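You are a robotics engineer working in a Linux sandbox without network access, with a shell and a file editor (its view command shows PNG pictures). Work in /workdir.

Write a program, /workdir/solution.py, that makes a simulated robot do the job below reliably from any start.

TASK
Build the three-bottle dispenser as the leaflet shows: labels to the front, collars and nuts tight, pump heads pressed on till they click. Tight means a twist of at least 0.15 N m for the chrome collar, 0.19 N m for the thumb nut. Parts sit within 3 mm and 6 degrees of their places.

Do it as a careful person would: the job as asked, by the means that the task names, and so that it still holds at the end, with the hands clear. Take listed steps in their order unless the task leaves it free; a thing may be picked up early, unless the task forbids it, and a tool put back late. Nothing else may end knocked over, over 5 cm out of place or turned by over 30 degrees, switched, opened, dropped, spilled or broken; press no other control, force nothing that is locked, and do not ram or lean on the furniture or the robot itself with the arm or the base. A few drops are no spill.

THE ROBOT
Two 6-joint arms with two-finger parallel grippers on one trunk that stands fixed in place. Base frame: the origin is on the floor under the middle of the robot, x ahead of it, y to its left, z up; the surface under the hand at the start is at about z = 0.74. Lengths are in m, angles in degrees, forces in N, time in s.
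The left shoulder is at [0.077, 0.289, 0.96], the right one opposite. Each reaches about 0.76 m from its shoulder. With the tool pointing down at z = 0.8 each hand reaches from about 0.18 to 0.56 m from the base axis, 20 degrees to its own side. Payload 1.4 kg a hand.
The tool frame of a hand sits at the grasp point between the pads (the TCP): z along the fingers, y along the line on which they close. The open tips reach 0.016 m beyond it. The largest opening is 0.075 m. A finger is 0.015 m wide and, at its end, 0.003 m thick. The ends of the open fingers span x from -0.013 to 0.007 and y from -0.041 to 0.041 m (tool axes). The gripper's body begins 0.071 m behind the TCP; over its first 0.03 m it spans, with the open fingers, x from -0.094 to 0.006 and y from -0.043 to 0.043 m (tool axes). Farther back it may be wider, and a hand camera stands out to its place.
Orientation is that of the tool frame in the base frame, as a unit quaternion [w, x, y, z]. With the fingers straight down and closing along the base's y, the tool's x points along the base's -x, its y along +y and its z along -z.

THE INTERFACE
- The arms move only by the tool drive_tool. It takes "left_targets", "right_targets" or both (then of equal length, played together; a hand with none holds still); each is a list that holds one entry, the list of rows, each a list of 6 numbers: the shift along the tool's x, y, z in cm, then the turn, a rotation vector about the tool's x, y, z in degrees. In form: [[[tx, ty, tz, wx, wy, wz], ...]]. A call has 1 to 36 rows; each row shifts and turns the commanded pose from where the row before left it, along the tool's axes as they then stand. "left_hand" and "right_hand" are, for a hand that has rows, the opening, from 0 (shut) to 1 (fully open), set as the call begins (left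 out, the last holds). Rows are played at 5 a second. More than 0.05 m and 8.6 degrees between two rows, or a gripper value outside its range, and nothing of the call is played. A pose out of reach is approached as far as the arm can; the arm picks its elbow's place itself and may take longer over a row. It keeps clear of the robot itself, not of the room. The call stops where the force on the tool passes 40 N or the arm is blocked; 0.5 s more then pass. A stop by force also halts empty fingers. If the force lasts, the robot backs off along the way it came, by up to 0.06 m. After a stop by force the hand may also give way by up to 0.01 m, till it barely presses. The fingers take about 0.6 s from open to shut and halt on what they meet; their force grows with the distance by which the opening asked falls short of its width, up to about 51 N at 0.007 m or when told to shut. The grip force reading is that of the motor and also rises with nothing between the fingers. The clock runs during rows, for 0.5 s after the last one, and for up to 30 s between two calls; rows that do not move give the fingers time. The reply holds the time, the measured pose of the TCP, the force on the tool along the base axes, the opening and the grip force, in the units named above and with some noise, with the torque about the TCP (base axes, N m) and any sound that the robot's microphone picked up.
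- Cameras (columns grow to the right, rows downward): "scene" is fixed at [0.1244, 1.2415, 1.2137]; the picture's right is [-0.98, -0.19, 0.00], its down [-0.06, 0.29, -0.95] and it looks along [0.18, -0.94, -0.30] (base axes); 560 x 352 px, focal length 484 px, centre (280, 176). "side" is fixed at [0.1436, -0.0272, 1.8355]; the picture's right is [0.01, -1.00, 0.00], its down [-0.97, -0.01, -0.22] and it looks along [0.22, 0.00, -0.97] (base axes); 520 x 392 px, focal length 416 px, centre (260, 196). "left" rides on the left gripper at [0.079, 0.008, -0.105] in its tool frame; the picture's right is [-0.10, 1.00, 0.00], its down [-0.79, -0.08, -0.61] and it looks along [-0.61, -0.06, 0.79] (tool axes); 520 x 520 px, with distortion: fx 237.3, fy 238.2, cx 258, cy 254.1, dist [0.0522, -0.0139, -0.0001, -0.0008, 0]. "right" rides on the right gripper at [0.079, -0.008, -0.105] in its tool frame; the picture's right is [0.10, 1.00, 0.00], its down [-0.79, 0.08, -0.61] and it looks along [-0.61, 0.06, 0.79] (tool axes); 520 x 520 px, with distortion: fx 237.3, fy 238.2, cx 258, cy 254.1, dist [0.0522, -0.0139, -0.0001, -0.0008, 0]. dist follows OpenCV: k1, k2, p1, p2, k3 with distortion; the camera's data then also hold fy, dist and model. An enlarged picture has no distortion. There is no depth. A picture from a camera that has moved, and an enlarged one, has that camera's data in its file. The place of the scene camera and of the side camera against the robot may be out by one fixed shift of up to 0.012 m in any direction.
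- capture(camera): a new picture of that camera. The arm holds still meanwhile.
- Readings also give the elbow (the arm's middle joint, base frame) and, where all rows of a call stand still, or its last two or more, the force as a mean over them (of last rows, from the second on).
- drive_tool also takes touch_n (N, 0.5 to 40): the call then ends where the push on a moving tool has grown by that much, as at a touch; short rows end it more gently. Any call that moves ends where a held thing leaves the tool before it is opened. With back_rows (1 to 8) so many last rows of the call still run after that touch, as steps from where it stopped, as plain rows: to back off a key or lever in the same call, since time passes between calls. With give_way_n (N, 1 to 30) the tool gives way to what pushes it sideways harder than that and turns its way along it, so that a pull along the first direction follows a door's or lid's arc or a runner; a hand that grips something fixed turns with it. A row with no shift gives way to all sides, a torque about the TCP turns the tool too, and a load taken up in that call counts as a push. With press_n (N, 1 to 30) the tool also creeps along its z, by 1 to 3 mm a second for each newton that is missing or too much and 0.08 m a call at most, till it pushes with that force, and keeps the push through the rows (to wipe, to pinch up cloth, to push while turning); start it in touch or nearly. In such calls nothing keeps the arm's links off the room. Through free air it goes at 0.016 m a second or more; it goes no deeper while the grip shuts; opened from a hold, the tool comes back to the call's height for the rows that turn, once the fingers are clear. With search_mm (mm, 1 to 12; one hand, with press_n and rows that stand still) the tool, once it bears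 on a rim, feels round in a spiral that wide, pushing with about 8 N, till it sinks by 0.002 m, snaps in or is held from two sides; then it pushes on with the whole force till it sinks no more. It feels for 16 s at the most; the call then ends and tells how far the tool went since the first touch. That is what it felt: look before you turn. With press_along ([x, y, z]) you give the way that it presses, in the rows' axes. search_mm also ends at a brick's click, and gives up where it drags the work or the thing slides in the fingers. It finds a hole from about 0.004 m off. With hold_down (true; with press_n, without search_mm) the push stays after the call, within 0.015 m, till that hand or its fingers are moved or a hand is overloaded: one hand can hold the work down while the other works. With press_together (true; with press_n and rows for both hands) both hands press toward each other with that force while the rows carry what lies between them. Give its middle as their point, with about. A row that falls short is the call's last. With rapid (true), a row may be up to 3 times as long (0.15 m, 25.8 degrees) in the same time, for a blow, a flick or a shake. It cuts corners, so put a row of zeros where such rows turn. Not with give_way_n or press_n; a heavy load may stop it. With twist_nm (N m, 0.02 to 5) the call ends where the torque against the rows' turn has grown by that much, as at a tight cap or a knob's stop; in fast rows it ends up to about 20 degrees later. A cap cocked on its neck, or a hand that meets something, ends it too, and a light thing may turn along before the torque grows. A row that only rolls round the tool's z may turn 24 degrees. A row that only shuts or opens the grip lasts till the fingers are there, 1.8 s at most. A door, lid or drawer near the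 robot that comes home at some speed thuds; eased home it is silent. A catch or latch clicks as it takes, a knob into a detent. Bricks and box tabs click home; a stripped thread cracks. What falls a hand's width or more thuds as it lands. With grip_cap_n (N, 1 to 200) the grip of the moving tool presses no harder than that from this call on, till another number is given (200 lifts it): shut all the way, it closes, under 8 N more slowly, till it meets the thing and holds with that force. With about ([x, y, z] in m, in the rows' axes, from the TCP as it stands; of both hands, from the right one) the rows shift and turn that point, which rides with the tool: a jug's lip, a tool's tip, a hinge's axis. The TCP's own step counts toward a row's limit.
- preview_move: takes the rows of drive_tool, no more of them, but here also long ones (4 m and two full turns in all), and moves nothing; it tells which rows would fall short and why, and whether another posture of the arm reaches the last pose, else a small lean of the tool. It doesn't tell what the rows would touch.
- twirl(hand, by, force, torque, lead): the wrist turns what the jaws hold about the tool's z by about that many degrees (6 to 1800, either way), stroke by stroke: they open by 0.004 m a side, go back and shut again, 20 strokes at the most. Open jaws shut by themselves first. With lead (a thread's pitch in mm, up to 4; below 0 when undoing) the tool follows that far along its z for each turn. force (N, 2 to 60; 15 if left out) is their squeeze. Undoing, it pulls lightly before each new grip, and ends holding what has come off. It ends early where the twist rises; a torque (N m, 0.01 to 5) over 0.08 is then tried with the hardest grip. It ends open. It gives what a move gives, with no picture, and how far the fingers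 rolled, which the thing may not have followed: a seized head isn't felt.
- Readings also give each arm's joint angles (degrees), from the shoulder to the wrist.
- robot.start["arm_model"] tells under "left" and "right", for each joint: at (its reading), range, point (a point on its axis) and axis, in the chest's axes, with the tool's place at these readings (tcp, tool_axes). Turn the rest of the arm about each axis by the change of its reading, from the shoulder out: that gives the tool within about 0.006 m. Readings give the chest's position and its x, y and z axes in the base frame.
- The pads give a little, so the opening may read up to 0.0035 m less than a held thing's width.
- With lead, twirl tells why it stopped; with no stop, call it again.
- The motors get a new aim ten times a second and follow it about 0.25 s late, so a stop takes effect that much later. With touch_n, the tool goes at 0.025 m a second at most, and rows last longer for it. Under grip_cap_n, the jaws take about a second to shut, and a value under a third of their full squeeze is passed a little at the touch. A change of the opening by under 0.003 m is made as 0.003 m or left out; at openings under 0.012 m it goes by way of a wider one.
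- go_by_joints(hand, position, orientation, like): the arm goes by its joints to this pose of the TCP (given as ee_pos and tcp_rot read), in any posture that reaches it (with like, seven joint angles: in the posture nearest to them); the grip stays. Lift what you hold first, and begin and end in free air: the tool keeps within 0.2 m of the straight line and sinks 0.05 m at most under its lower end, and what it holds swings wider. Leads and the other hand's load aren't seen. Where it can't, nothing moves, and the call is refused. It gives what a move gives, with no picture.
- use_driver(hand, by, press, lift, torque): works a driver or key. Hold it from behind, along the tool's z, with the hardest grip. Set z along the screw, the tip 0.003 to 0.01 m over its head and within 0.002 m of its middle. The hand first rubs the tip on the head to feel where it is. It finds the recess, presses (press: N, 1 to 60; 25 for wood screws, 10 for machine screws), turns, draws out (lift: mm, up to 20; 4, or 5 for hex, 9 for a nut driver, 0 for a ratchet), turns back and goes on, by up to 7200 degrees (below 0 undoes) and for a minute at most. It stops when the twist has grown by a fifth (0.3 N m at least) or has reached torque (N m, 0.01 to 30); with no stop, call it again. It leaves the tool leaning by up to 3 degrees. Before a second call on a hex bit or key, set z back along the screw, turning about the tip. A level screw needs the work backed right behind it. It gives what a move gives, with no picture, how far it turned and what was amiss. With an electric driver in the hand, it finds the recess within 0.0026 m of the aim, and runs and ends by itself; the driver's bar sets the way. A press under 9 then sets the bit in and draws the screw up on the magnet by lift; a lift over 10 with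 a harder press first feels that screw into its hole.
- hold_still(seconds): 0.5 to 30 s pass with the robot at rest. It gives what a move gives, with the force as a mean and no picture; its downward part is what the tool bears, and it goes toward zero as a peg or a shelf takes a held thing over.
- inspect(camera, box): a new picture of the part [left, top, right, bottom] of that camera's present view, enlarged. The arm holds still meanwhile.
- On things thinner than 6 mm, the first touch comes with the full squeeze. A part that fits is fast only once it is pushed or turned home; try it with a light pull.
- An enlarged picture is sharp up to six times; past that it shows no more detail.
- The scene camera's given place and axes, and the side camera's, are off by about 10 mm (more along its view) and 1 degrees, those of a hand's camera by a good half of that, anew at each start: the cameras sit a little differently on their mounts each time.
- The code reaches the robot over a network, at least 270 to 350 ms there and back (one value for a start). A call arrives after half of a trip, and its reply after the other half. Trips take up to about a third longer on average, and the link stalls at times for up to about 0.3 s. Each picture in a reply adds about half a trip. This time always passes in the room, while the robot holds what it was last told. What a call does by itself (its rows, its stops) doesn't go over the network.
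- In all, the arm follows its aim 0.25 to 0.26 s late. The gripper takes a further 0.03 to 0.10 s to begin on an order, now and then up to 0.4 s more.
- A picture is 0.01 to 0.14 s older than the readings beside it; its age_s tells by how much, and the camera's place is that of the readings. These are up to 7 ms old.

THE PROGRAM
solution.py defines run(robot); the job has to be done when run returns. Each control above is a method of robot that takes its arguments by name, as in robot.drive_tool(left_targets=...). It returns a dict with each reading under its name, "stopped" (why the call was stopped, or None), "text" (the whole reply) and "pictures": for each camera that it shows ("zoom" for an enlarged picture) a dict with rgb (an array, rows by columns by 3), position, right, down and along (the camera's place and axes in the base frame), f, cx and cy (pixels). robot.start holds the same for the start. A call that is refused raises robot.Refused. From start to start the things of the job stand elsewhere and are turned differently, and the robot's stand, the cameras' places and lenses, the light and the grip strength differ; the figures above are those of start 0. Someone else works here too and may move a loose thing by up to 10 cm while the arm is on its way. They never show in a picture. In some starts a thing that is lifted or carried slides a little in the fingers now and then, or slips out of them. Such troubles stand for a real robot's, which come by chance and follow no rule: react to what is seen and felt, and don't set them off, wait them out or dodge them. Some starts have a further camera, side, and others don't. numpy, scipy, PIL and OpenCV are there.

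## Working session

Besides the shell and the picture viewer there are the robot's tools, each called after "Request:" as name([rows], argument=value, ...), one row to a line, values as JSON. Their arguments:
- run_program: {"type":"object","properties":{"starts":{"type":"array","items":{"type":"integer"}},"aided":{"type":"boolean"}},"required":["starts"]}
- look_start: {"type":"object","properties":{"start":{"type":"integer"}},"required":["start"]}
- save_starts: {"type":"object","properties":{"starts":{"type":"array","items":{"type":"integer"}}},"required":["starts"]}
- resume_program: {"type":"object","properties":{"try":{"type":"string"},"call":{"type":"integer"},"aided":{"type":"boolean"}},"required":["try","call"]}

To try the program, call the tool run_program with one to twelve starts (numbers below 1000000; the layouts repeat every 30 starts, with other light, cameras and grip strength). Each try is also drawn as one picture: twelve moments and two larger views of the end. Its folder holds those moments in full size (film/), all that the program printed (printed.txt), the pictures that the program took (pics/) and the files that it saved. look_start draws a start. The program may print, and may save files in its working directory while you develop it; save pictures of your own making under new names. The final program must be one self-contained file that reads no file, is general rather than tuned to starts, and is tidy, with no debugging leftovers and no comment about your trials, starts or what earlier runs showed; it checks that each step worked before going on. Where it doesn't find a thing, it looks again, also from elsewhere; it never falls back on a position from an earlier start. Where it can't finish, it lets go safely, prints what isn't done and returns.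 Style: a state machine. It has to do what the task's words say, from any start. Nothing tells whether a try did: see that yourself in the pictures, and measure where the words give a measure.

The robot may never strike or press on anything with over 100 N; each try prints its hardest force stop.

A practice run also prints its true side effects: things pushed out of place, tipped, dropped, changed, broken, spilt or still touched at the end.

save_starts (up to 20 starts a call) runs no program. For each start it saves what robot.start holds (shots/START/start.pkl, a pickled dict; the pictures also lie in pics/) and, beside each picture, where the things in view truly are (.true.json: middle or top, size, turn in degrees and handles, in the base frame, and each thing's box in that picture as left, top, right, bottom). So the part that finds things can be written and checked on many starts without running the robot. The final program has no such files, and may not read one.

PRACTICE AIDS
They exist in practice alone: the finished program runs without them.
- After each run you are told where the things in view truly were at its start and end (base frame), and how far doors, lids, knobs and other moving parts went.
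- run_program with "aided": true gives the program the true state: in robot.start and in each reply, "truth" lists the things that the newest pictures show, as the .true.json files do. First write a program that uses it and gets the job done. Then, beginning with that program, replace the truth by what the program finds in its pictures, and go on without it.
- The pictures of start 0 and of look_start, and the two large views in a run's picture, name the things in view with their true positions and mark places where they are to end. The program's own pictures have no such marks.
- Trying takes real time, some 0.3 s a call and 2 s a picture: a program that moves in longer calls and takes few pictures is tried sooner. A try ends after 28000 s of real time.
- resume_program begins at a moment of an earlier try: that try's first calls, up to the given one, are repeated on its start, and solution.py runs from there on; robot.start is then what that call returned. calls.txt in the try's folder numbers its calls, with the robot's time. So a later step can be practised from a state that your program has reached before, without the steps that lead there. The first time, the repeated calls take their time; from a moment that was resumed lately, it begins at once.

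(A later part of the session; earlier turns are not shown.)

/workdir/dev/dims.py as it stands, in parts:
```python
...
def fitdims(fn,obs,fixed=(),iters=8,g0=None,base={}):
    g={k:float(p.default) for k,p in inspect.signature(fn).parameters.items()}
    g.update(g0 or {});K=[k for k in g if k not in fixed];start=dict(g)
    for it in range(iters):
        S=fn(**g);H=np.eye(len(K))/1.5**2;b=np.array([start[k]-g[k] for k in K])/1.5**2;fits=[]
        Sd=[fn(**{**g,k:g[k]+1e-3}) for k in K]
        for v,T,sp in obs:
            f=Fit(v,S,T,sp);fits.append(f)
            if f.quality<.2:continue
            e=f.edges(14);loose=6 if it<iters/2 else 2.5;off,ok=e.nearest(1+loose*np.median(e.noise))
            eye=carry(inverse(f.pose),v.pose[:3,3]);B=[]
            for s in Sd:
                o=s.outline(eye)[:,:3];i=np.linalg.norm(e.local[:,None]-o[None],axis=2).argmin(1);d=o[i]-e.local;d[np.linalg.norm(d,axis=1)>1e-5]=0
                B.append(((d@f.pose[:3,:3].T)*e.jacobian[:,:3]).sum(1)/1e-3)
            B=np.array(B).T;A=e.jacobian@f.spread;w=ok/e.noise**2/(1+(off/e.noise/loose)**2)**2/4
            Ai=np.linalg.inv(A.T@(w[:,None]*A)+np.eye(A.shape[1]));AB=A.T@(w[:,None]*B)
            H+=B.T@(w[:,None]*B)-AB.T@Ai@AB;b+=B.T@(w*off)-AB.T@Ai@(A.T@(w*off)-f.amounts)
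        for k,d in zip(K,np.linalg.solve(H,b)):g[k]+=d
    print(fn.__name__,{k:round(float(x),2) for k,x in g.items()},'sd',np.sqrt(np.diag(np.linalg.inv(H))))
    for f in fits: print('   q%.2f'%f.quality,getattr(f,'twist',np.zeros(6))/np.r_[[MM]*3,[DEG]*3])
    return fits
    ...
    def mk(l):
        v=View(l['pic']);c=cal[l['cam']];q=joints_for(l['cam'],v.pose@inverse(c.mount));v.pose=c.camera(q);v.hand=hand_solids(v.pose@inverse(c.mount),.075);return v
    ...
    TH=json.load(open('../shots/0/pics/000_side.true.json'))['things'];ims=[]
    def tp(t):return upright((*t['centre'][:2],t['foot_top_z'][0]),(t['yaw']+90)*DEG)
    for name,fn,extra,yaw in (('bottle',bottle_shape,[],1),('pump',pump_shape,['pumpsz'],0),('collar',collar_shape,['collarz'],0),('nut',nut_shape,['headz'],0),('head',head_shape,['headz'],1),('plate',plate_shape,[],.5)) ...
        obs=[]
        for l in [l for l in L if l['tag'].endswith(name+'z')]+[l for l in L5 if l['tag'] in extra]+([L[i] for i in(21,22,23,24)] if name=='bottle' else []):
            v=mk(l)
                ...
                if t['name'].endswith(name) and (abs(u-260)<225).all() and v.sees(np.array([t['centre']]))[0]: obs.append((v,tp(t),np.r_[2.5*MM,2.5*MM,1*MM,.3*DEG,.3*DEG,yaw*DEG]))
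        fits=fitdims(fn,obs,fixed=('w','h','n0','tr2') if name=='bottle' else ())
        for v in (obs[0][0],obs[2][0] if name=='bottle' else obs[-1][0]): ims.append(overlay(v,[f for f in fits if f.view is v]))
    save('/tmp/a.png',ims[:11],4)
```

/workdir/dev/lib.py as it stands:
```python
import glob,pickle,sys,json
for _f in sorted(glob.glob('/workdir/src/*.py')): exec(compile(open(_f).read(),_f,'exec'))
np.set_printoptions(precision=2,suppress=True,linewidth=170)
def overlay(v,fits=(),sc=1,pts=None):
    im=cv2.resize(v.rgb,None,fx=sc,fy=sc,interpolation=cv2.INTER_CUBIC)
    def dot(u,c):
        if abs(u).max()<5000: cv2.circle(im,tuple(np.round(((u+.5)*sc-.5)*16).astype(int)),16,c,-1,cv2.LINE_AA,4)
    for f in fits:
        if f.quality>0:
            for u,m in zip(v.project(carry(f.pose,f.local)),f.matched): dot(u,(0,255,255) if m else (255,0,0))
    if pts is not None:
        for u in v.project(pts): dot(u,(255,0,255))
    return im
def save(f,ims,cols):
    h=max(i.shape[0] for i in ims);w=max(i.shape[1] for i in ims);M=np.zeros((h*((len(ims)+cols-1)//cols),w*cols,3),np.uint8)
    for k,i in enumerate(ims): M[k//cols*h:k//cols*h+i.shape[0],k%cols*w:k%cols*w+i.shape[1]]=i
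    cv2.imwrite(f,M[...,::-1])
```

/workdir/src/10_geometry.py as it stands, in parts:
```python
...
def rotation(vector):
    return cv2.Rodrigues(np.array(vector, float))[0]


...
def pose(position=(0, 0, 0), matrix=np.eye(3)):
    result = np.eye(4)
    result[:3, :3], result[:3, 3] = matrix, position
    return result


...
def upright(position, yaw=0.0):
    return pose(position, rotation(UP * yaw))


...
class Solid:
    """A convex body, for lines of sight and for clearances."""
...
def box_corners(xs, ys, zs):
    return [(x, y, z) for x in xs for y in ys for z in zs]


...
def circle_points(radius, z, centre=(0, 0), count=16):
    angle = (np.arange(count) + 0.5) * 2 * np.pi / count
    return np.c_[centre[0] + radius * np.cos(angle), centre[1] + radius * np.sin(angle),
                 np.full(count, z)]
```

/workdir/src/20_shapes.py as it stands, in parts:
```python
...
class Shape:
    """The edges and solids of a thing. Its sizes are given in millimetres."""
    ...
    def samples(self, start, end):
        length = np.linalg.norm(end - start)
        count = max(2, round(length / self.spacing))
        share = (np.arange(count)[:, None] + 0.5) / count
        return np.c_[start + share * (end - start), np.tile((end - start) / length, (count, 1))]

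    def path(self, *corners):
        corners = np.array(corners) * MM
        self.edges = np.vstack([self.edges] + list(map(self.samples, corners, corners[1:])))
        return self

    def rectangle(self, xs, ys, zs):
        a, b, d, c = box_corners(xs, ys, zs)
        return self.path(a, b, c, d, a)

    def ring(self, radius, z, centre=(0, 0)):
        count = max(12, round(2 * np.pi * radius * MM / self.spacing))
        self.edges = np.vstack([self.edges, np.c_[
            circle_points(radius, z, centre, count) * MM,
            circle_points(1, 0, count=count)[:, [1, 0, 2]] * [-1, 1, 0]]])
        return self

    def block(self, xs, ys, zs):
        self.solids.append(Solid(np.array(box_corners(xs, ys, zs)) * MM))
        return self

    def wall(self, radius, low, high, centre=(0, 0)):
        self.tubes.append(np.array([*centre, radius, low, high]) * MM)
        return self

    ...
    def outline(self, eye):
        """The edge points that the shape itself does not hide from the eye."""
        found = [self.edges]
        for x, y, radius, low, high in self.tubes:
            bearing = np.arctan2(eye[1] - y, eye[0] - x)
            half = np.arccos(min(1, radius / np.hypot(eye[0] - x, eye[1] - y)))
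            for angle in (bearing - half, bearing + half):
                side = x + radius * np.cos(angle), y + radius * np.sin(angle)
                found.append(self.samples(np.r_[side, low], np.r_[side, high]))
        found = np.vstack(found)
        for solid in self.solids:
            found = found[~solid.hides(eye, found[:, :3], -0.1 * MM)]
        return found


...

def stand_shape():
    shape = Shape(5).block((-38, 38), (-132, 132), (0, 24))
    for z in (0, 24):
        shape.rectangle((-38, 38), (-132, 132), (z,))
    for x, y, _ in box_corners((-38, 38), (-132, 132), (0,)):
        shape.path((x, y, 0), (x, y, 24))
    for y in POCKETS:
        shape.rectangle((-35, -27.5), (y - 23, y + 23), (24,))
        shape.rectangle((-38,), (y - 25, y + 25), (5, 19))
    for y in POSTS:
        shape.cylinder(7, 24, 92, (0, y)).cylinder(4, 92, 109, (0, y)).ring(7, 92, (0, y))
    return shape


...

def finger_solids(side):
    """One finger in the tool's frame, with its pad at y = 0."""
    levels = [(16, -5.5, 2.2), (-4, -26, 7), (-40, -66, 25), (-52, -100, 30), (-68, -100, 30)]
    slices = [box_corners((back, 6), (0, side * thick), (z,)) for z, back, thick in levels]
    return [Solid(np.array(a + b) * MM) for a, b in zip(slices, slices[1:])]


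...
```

View /tmp/a.png

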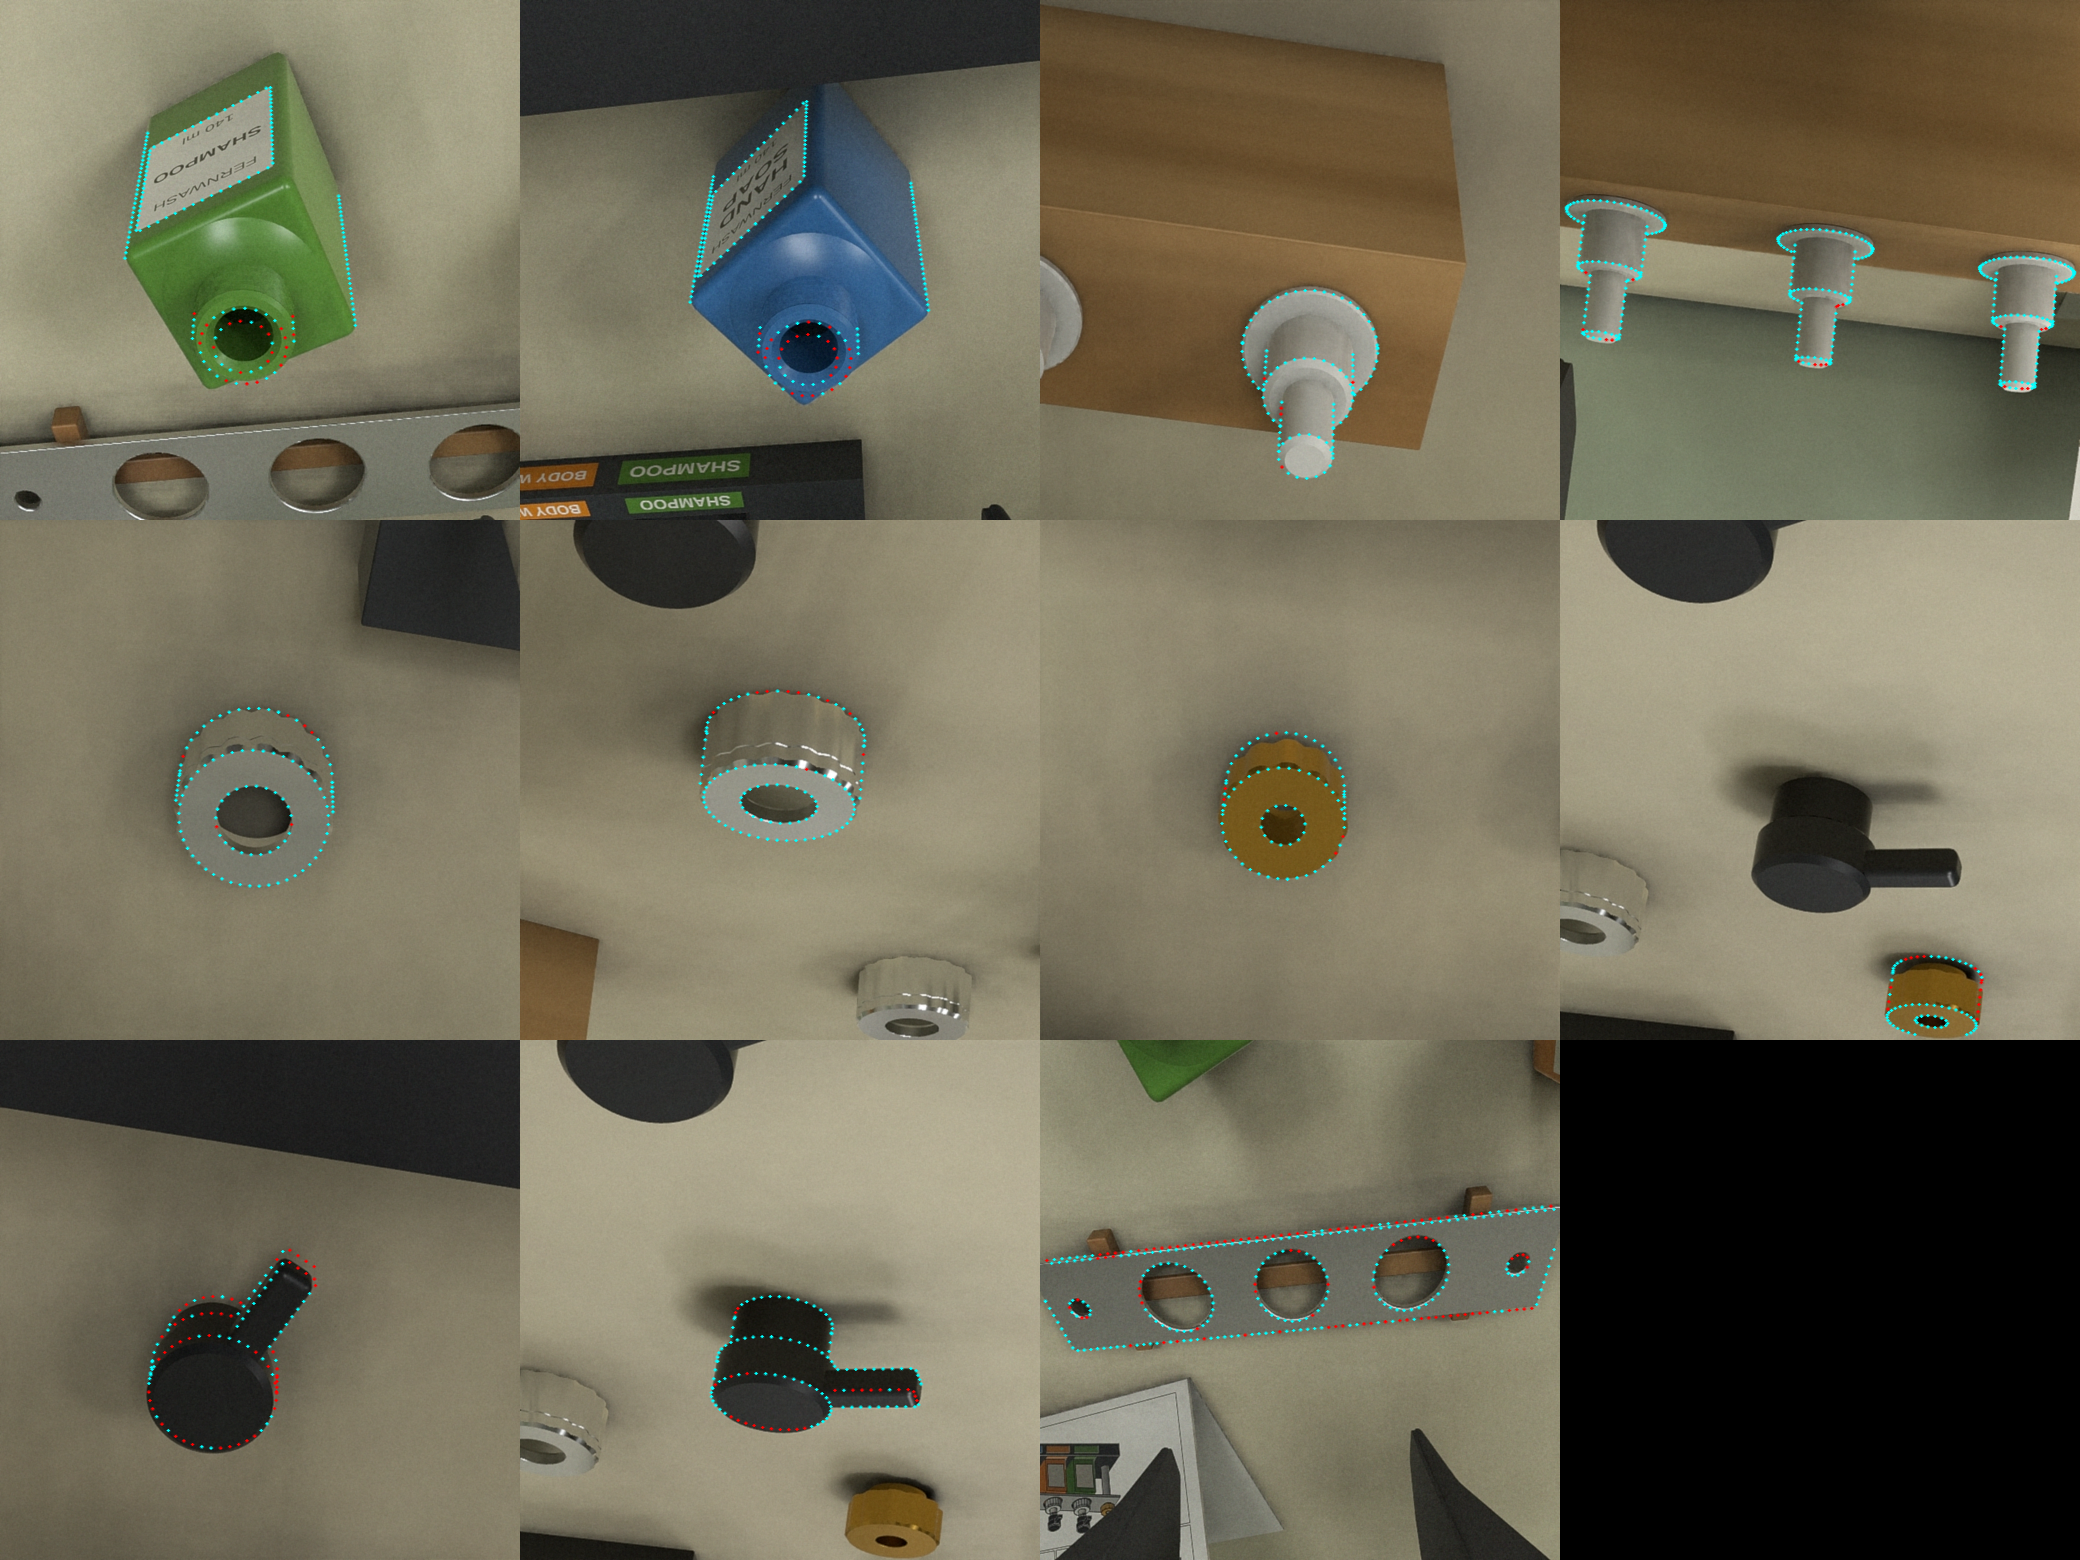

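```bash
cd /workdir; python3 - <<'E'
s=open('src/20_shapes.py').read()
a=s.index("    def wall(");b=s.index("        found = np.vstack(found)")
s=s[:a]+'''    def rounded_block(self, xs, ys, zs, radius):
        inner = np.array(box_corners(*[(a + radius, b - radius) for a, b in (xs, ys, zs)])) * MM
        self.tubes += [(inner[i], inner[i + bit], radius * MM)
                       for i in range(8) for bit in (1, 2, 4) if not i & bit]
        around = np.array([p for p in box_corners(*[(-1, 0, 1)] * 3) if any(p)])
        around = around / np.linalg.norm(around, axis=1, keepdims=True) * radius * MM
        self.solids.append(Solid((inner[:, None] + around).reshape(-1, 3)))
        return self

    def cylinder(self, radius, low, high, centre=(0, 0)):
        self.solids.append(Solid(np.vstack([circle_points(radius, z, centre)
                                            for z in (low, high)]) * MM))
        self.tubes.append((np.r_[centre, low] * MM, np.r_[centre, high] * MM, radius * MM))
        return self

    def outline(self, eye):
        """The edge points that the shape itself does not hide from the eye."""
        found = [self.edges]
        for start, end, radius in self.tubes:
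            axis = (end - start) / np.linalg.norm(end - start)
            toward = eye - start - axis * ((eye - start) @ axis)
            ratio = radius / max(np.linalg.norm(toward), radius)
            for turn in (-1, 1):
                side = ratio * rotation(axis * turn * np.arccos(ratio)) @ toward
                found.append(self.samples(start + side, end + side))
'''+s[b:]
a=s.index("def stand_shape");b=s.index("def finger_solids")
s=s[:a]+'''def stand_shape(h=24,t0=-35,t1=-27.5,tw=23,fw=26,f0=5,f1=18,py=116,pr=7,ph=92,sr=4,st=109,p=62):
    shape = Shape(5).block((-38, 38), (-132, 132), (0, h))
    for z in (0, h):
        shape.rectangle((-38, 38), (-132, 132), (z,))
    for x, y, _ in box_corners((-38, 38), (-132, 132), (0,)):
        shape.path((x, y, 0), (x, y, h))
    for y in (p,0,-p):
        shape.rectangle((t0, t1), (y - tw, y + tw), (h,))
        shape.rectangle((-38,), (y - fw, y + fw), (f0, f1))
    for y in (py,-py):
        shape.cylinder(pr, h, ph, (0, y)).cylinder(sr, ph, st, (0, y)).ring(pr, ph, (0, y)).ring(sr, st, (0, y))
    return shape


def bottle_shape(w=22, f=3, h=80, lw=18.3, l0=20, l1=67, nr=11.8, n0=86, n1=96, br=7.3, top=98):
    shape = Shape(2.5).rounded_block((-w, w), (-w, w), (0, h), f)
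    shape.rectangle((-w,), (-lw, lw), (l0, l1))
    return shape.cylinder(nr, n0, n1).ring(nr, n1).ring(br, top)


def pump_shape():
    shape = Shape(1.5).cylinder(11, 68, 69.5).ring(11, 69.5).cylinder(7, 69.5, 82).ring(7, 82)
    return shape.cylinder(4, 83, 97).ring(4, 97)


def collar_shape():
    return Shape(2).cylinder(15.8, 0, 13.5).ring(15.8, 0).ring(14.9, 15).ring(7.6, 15)


def nut_shape(r=12.6, z0=4, h=13, tr=12.2, hr=4.4, lr=9):
    return Shape(2).cylinder(lr,0,z0).ring(lr,0).cylinder(r, z0, h).ring(r, z0).ring(tr, 14).ring(hr, 14)


def head_shape(lr=10.8, m=11, r=13, t=19.5, sw=3.8, s0=13, s1=19.5, sl=32, f=1.5):
    shape = Shape(1.5).cylinder(lr, 0, m).ring(lr, 0).cylinder(r, m, t).ring(r, m).ring(r, t)
    return shape.rounded_block((-sl, -10), (-sw, sw), (s0, s1), f)


def plate_shape(hr=19.2, sr=5.3, w=25, l=132, t=4, p=62, q=116):
    shape = Shape(4).block((-w, w), (-l, l), (0, t))
    for z in (0, t):
        shape.rectangle((-w, w), (-l, l), (z,))
    for y in (p,0,-p):
        shape.ring(hr, t, (0, y))
    for y in (q,-q):
        shape.ring(sr, t, (0, y))
    return shape


'''+s[b:]
s=s.replace("(-40, -66, 25), (-52, -100, 30), (-68, -100, 30)]","(-40, -66, 22), (-52, -100, 27), (-68, -100, 27)]")
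open('src/20_shapes.py','w').write(s)
s=open('dev/dims.py').read()
s=s.replace("def tp(t):return upright((*t['centre'][:2],t['foot_top_z'][0]),(t['yaw']+90)*DEG)","def tp(t):return upright((*t['centre'][:2],t['foot_top_z'][0]),(t['yaw']+90)*DEG)@pose((.0095*('head' in t['name']),0,0))")
s=s.replace("('pump',pump_shape,['pumpsz'],0),('collar',collar_shape,['collarz'],0),","").replace("fixed=('w','h','n0','tr2') if name=='bottle' else ())","fixed=('w','n0','top','l'))").replace("['headz'],0),","['headz','collar','head'],0),").replace("(L5","(L5")
s=s.replace("([L[i] for i in(21,22,23,24)] if name=='bottle' else [])","([L[i] for i in(0,1,17,18,20,22,24,26,29)] if name in('bottle','plate') else [])")
s=s.replace("    save('/tmp/a.png',ims[:11],4)","""    fits=fitdims(stand_shape,[(mk(l),pose((.37,.05,.74)),np.r_[[1.5*MM]*3,[.3*DEG]*3]) for l in L if l['tag'] in('stand','standz')][::2])
    save('/tmp/a.png',ims[:8],4)""").replace("    for f in fits: print(","    for f in fits[:7]: print(").replace("(obs[0][0],obs[2][0] if name=='bottle' else obs[-1][0])","(obs[0][0],obs[2][0] if name=='bottle' else [o for o in obs if o[0].focal[0]>300][-1][0])")
open('dev/dims.py','w').write(s)
E
cd dev; python3 dims.py
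```

```text
bottle_shape {'w': 22.0, 'f': 3.63, 'h': 81.02, 'lw': 18.02, 'l0': 26.14, 'l1': 72.51, 'nr': 11.87, 'n0': 86.0, 'n1': 97.97, 'br': 7.17, 'top': 98.0} sd [0.1  0.12 0.04 0.14 0.13 0.03 0.11 0.06]
   q0.96 [-1.61  0.19 -1.8  -0.08 -0.07  0.29]
   q0.89 [-0.42 -0.68 -1.88 -0.17 -0.18  0.36]
   q0.92 [-0.68  0.35 -0.51  0.05 -0.14  0.03]
   q0.87 [ 0.11 -0.07  0.01  0.    0.03 -0.24]
   q0.82 [-1.76  0.16 -1.49 -0.19 -0.11  0.13]
   q0.85 [-0.87 -0.23 -1.7   0.09 -0.1  -0.23]
   q0.81 [-1.64  0.37 -1.69 -0.23 -0.16 -0.48]
nut_shape {'r': 12.86, 'z0': 4.3, 'h': 13.0, 'tr': 12.21, 'hr': 4.35, 'lr': 7.89} sd [0.05 0.11 1.5  0.05 0.05 0.16]
   q0.89 [-0.99 -0.13 -0.09 -0.01  0.05  0.  ]
   q0.89 [-1.13 -0.06 -0.57  0.03  0.01  0.  ]
   q0.60 [-2.03  0.23 -0.83 -0.04  0.04  0.  ]
   q0.69 [-0.13  1.99  1.1   0.02 -0.01  0.  ]
   q0.96 [-0.66  2.04  0.13  0.   -0.01  0.  ]
   q0.98 [ 0.    2.39  1.61  0.12 -0.01  0.  ]
head_shape {'lr': 10.9, 'm': 10.82, 'r': 12.94, 't': 19.41, 'sw': 3.85, 's0': 12.96, 's1': 19.35, 'sl': 31.74, 'f': 1.72} sd [0.07 0.13 0.03 0.12 0.03 0.23 0.24 0.14 0.25]
   q0.95 [ 0.23 -0.1   0.47 -0.01  0.02  0.23]
   q0.99 [-1.15 -0.43 -0.42 -0.06  0.14  0.04]
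   q0.97 [-1.39  0.19 -0.67 -0.01  0.1  -0.45]
   q0.85 [-0.32  1.32  1.13  0.19 -0.   -0.22]
plate_shape {'hr': 18.52, 'sr': 4.86, 'w': 25.0, 'l': 132.0, 't': 0.34, 'p': 61.7, 'q': 115.66} sd [0.04 0.09 0.09 0.09 0.14]
   q0.90 [-0.69  0.64  1.3  -0.2   0.01 -0.05]
   q0.62 [ 1.27  1.06  0.92  0.02 -0.11  0.12]
   q0.95 [-1.64 -0.    1.05  0.   -0.29 -0.12]
   q0.93 [-1.54 -0.33  0.98 -0.09 -0.39 -0.23]
   q0.95 [-1.04  0.85  1.49 -0.23 -0.23 -0.09]
   q0.65 [-0.62  1.9   0.9   0.12 -0.11  0.26]
   q0.57 [-0.4   3.6   1.27  0.06 -0.03  0.02]
stand_shape {'h': 23.76, 't0': -34.77, 't1': -27.79, 'tw': 22.97, 'fw': 26.01, 'f0': 4.7, 'f1': 18.07, 'py': 116.02, 'pr': 6.84, 'ph': 91.64, 'sr': 3.86, 'st': 108.42, 'p': 62.15} sd [0.07 0.05 0.05 0.05 0.06 0.13 0.1  0.04 0.02 0.12 0.04 0.11 0.05]
   q0.79 [-0.29  0.09  0.35 -0.03  0.29  0.  ]
   q0.87 [-0.43  0.11  0.7  -0.03  0.36 -0.07]
   q0.89 [-0.42 -0.88  0.35  0.03 -0.   -0.11]
   q0.79 [ 0.24 -0.23  0.78 -0.07 -0.05 -0.16]
   q0.77 [-0.45 -0.26  0.21  0.15  0.12 -0.19]
   q0.79 [ 0.54  0.72 -0.24 -0.    0.03  0.16]
   q0.80 [-0.48  0.4   0.27 -0.11  0.26 -0.02]
```

View /tmp/a.png

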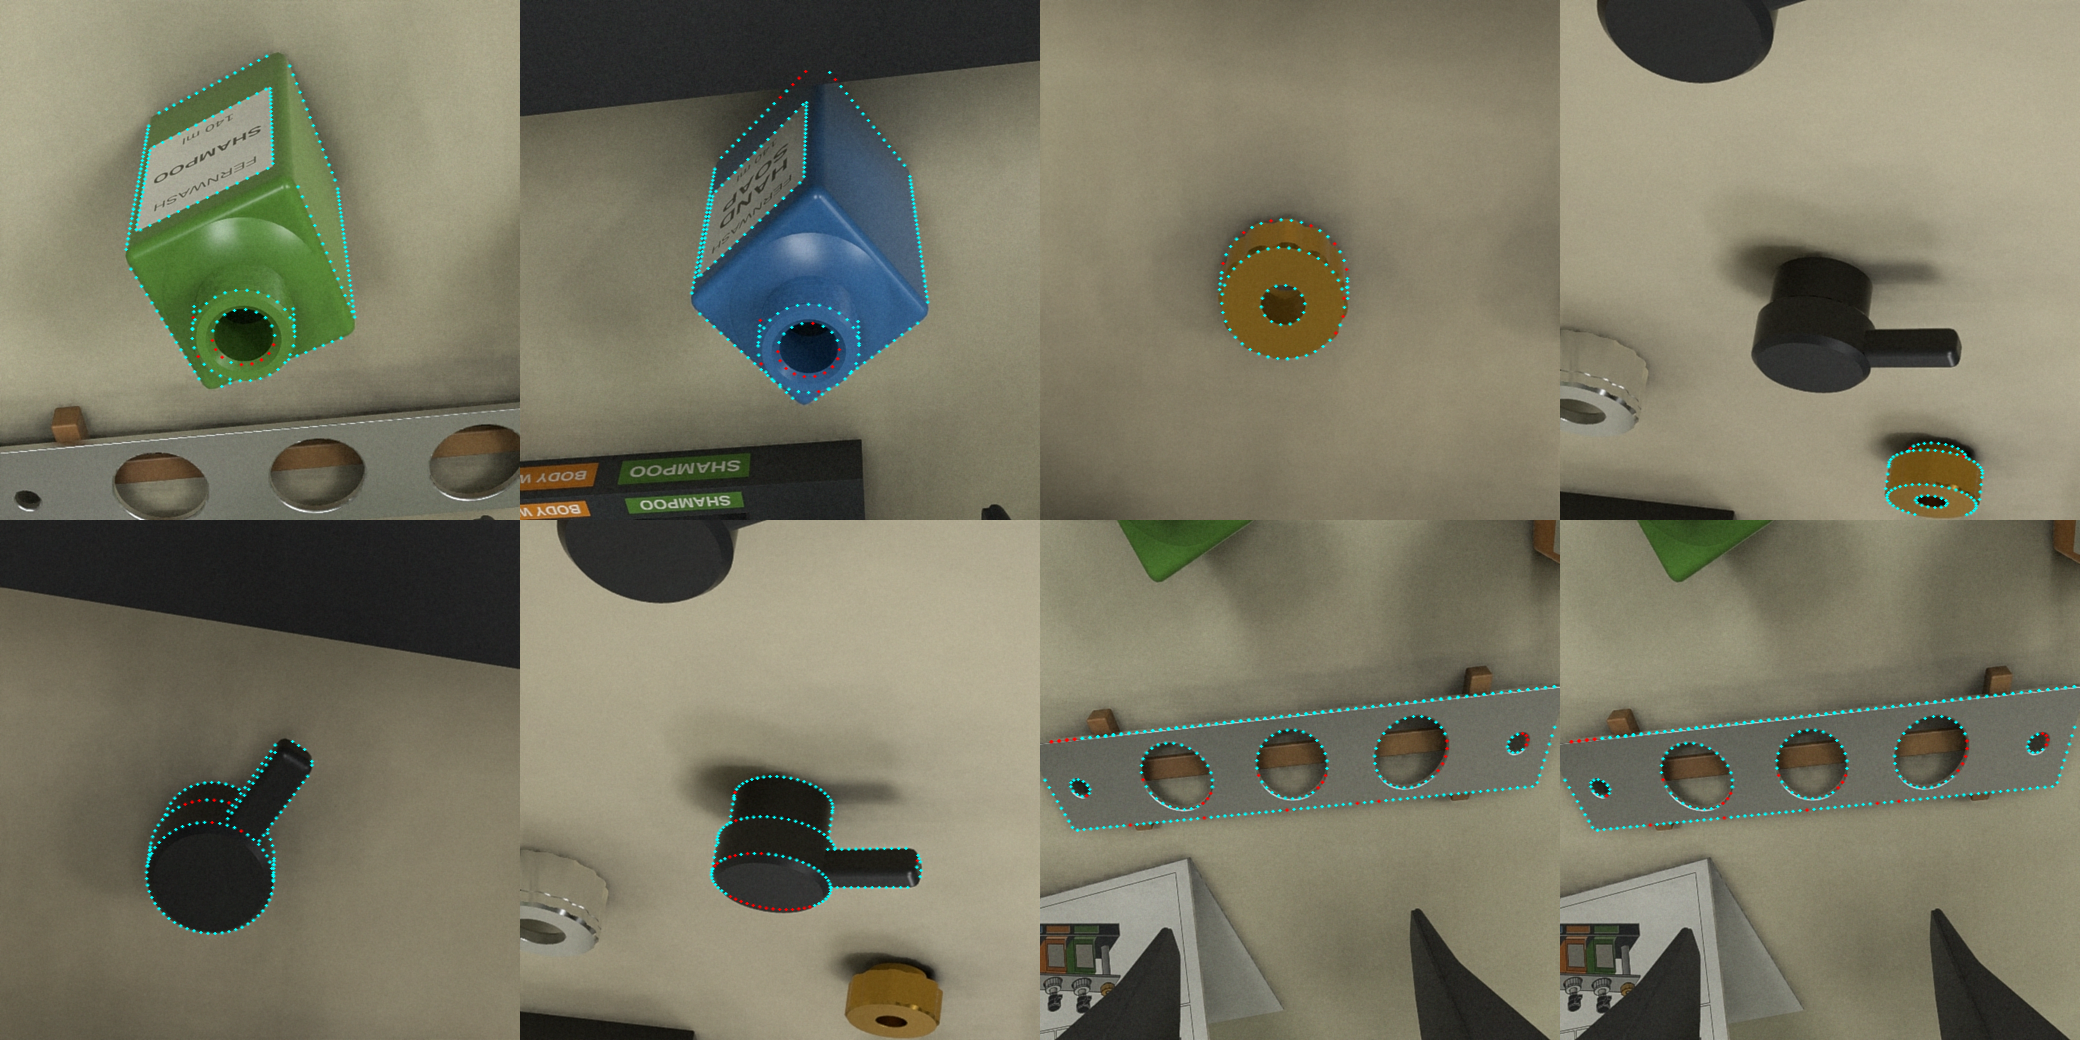

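```bash
cd /workdir && ls -la . src dev runs shots | head -100
```

```text
.:
total 48
drwxr-xr-x  8 agent agent 4096 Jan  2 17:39 .
drwxr-xr-x 22 root  root  4096 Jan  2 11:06 ..
drwxr-xr-x  2 agent agent 4096 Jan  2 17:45 dev
-rw-r--r--  1 agent agent  628 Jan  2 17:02 mont.py
drwxr-xr-x  2 agent agent 4096 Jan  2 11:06 pics
drwxr-xr-x  6 agent agent 4096 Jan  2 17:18 runs
drwxr-xr-x 22 agent agent 4096 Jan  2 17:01 shots
-rw-r--r--  1 agent agent 5431 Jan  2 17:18 solution.py
drwxr-xr-x  2 agent agent 4096 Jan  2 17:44 src
drwxr-xr-x  3 agent agent 4096 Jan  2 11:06 start0

dev:
total 76
drwxr-xr-x 2 agent agent  4096 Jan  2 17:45 .
drwxr-xr-x 8 agent agent  4096 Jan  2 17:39 ..
-rw-r--r-- 1 agent agent 30959 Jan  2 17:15 cal0.pkl
-rw-r--r-- 1 agent agent  1001 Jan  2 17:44 cal1.pkl
-rw-r--r-- 1 agent agent  3176 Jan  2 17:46 dims.py
-rw-r--r-- 1 agent agent  3382 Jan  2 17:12 kin0.py
-rw-r--r-- 1 agent agent   941 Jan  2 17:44 lib.py
-rw-r--r-- 1 agent agent  4277 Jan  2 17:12 t1.py
-rw-r--r-- 1 agent agent  1222 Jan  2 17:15 t2.py
-rw-r--r-- 1 agent agent  1254 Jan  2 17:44 t3.py
-rw-r--r-- 1 agent agent  3670 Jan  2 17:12 vis0.py

runs:
total 24
drwxr-xr-x 6 agent agent 4096 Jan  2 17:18 .
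drwxr-xr-x 8 agent agent 4096 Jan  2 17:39 ..
drwxr-xr-x 4 agent agent 4096 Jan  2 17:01 002_start0
drwxr-xr-x 4 agent agent 4096 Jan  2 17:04 003_start0
drwxr-xr-x 4 agent agent 4096 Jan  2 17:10 004_start0
drwxr-xr-x 4 agent agent 4096 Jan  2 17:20 005_start0

shots:
total 88
drwxr-xr-x 22 agent agent 4096 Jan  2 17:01 .
drwxr-xr-x  8 agent agent 4096 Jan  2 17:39 ..
drwxr-xr-x  3 agent agent 4096 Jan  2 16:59 0
drwxr-xr-x  3 agent agent 4096 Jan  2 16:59 1
drwxr-xr-x  3 agent agent 4096 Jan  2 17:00 10
drwxr-xr-x  3 agent agent 4096 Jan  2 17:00 11
drwxr-xr-x  3 agent agent 4096 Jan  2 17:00 12
drwxr-xr-x  3 agent agent 4096 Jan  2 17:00 13
drwxr-xr-x  3 agent agent 4096 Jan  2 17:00 14
drwxr-xr-x  3 agent agent 4096 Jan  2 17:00 15
drwxr-xr-x  3 agent agent 4096 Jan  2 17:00 16
drwxr-xr-x  3 agent agent 4096 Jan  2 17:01 17
drwxr-xr-x  3 agent agent 4096 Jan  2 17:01 18
drwxr-xr-x  3 agent agent 4096 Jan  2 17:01 19
drwxr-xr-x  3 agent agent 4096 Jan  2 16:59 2
drwxr-xr-x  3 agent agent 4096 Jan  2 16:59 3
drwxr-xr-x  3 agent agent 4096 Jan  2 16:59 4
drwxr-xr-x  3 agent agent 4096 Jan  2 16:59 5
drwxr-xr-x  3 agent agent 4096 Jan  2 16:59 6
drwxr-xr-x  3 agent agent 4096 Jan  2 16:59 7
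drwxr-xr-x  3 agent agent 4096 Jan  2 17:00 8
drwxr-xr-x  3 agent agent 4096 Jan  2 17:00 9

src:
total 40
drwxr-xr-x 2 agent agent 4096 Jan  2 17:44 .
drwxr-xr-x 8 agent agent 4096 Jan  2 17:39 ..
-rw-r--r-- 1 agent agent 4032 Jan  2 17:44 10_geometry.py
-rw-r--r-- 1 agent agent 5890 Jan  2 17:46 20_shapes.py
-rw-r--r-- 1 agent agent 9755 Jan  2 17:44 30_vision.py
-rw-r--r-- 1 agent agent 4881 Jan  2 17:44 40_arm.py
```

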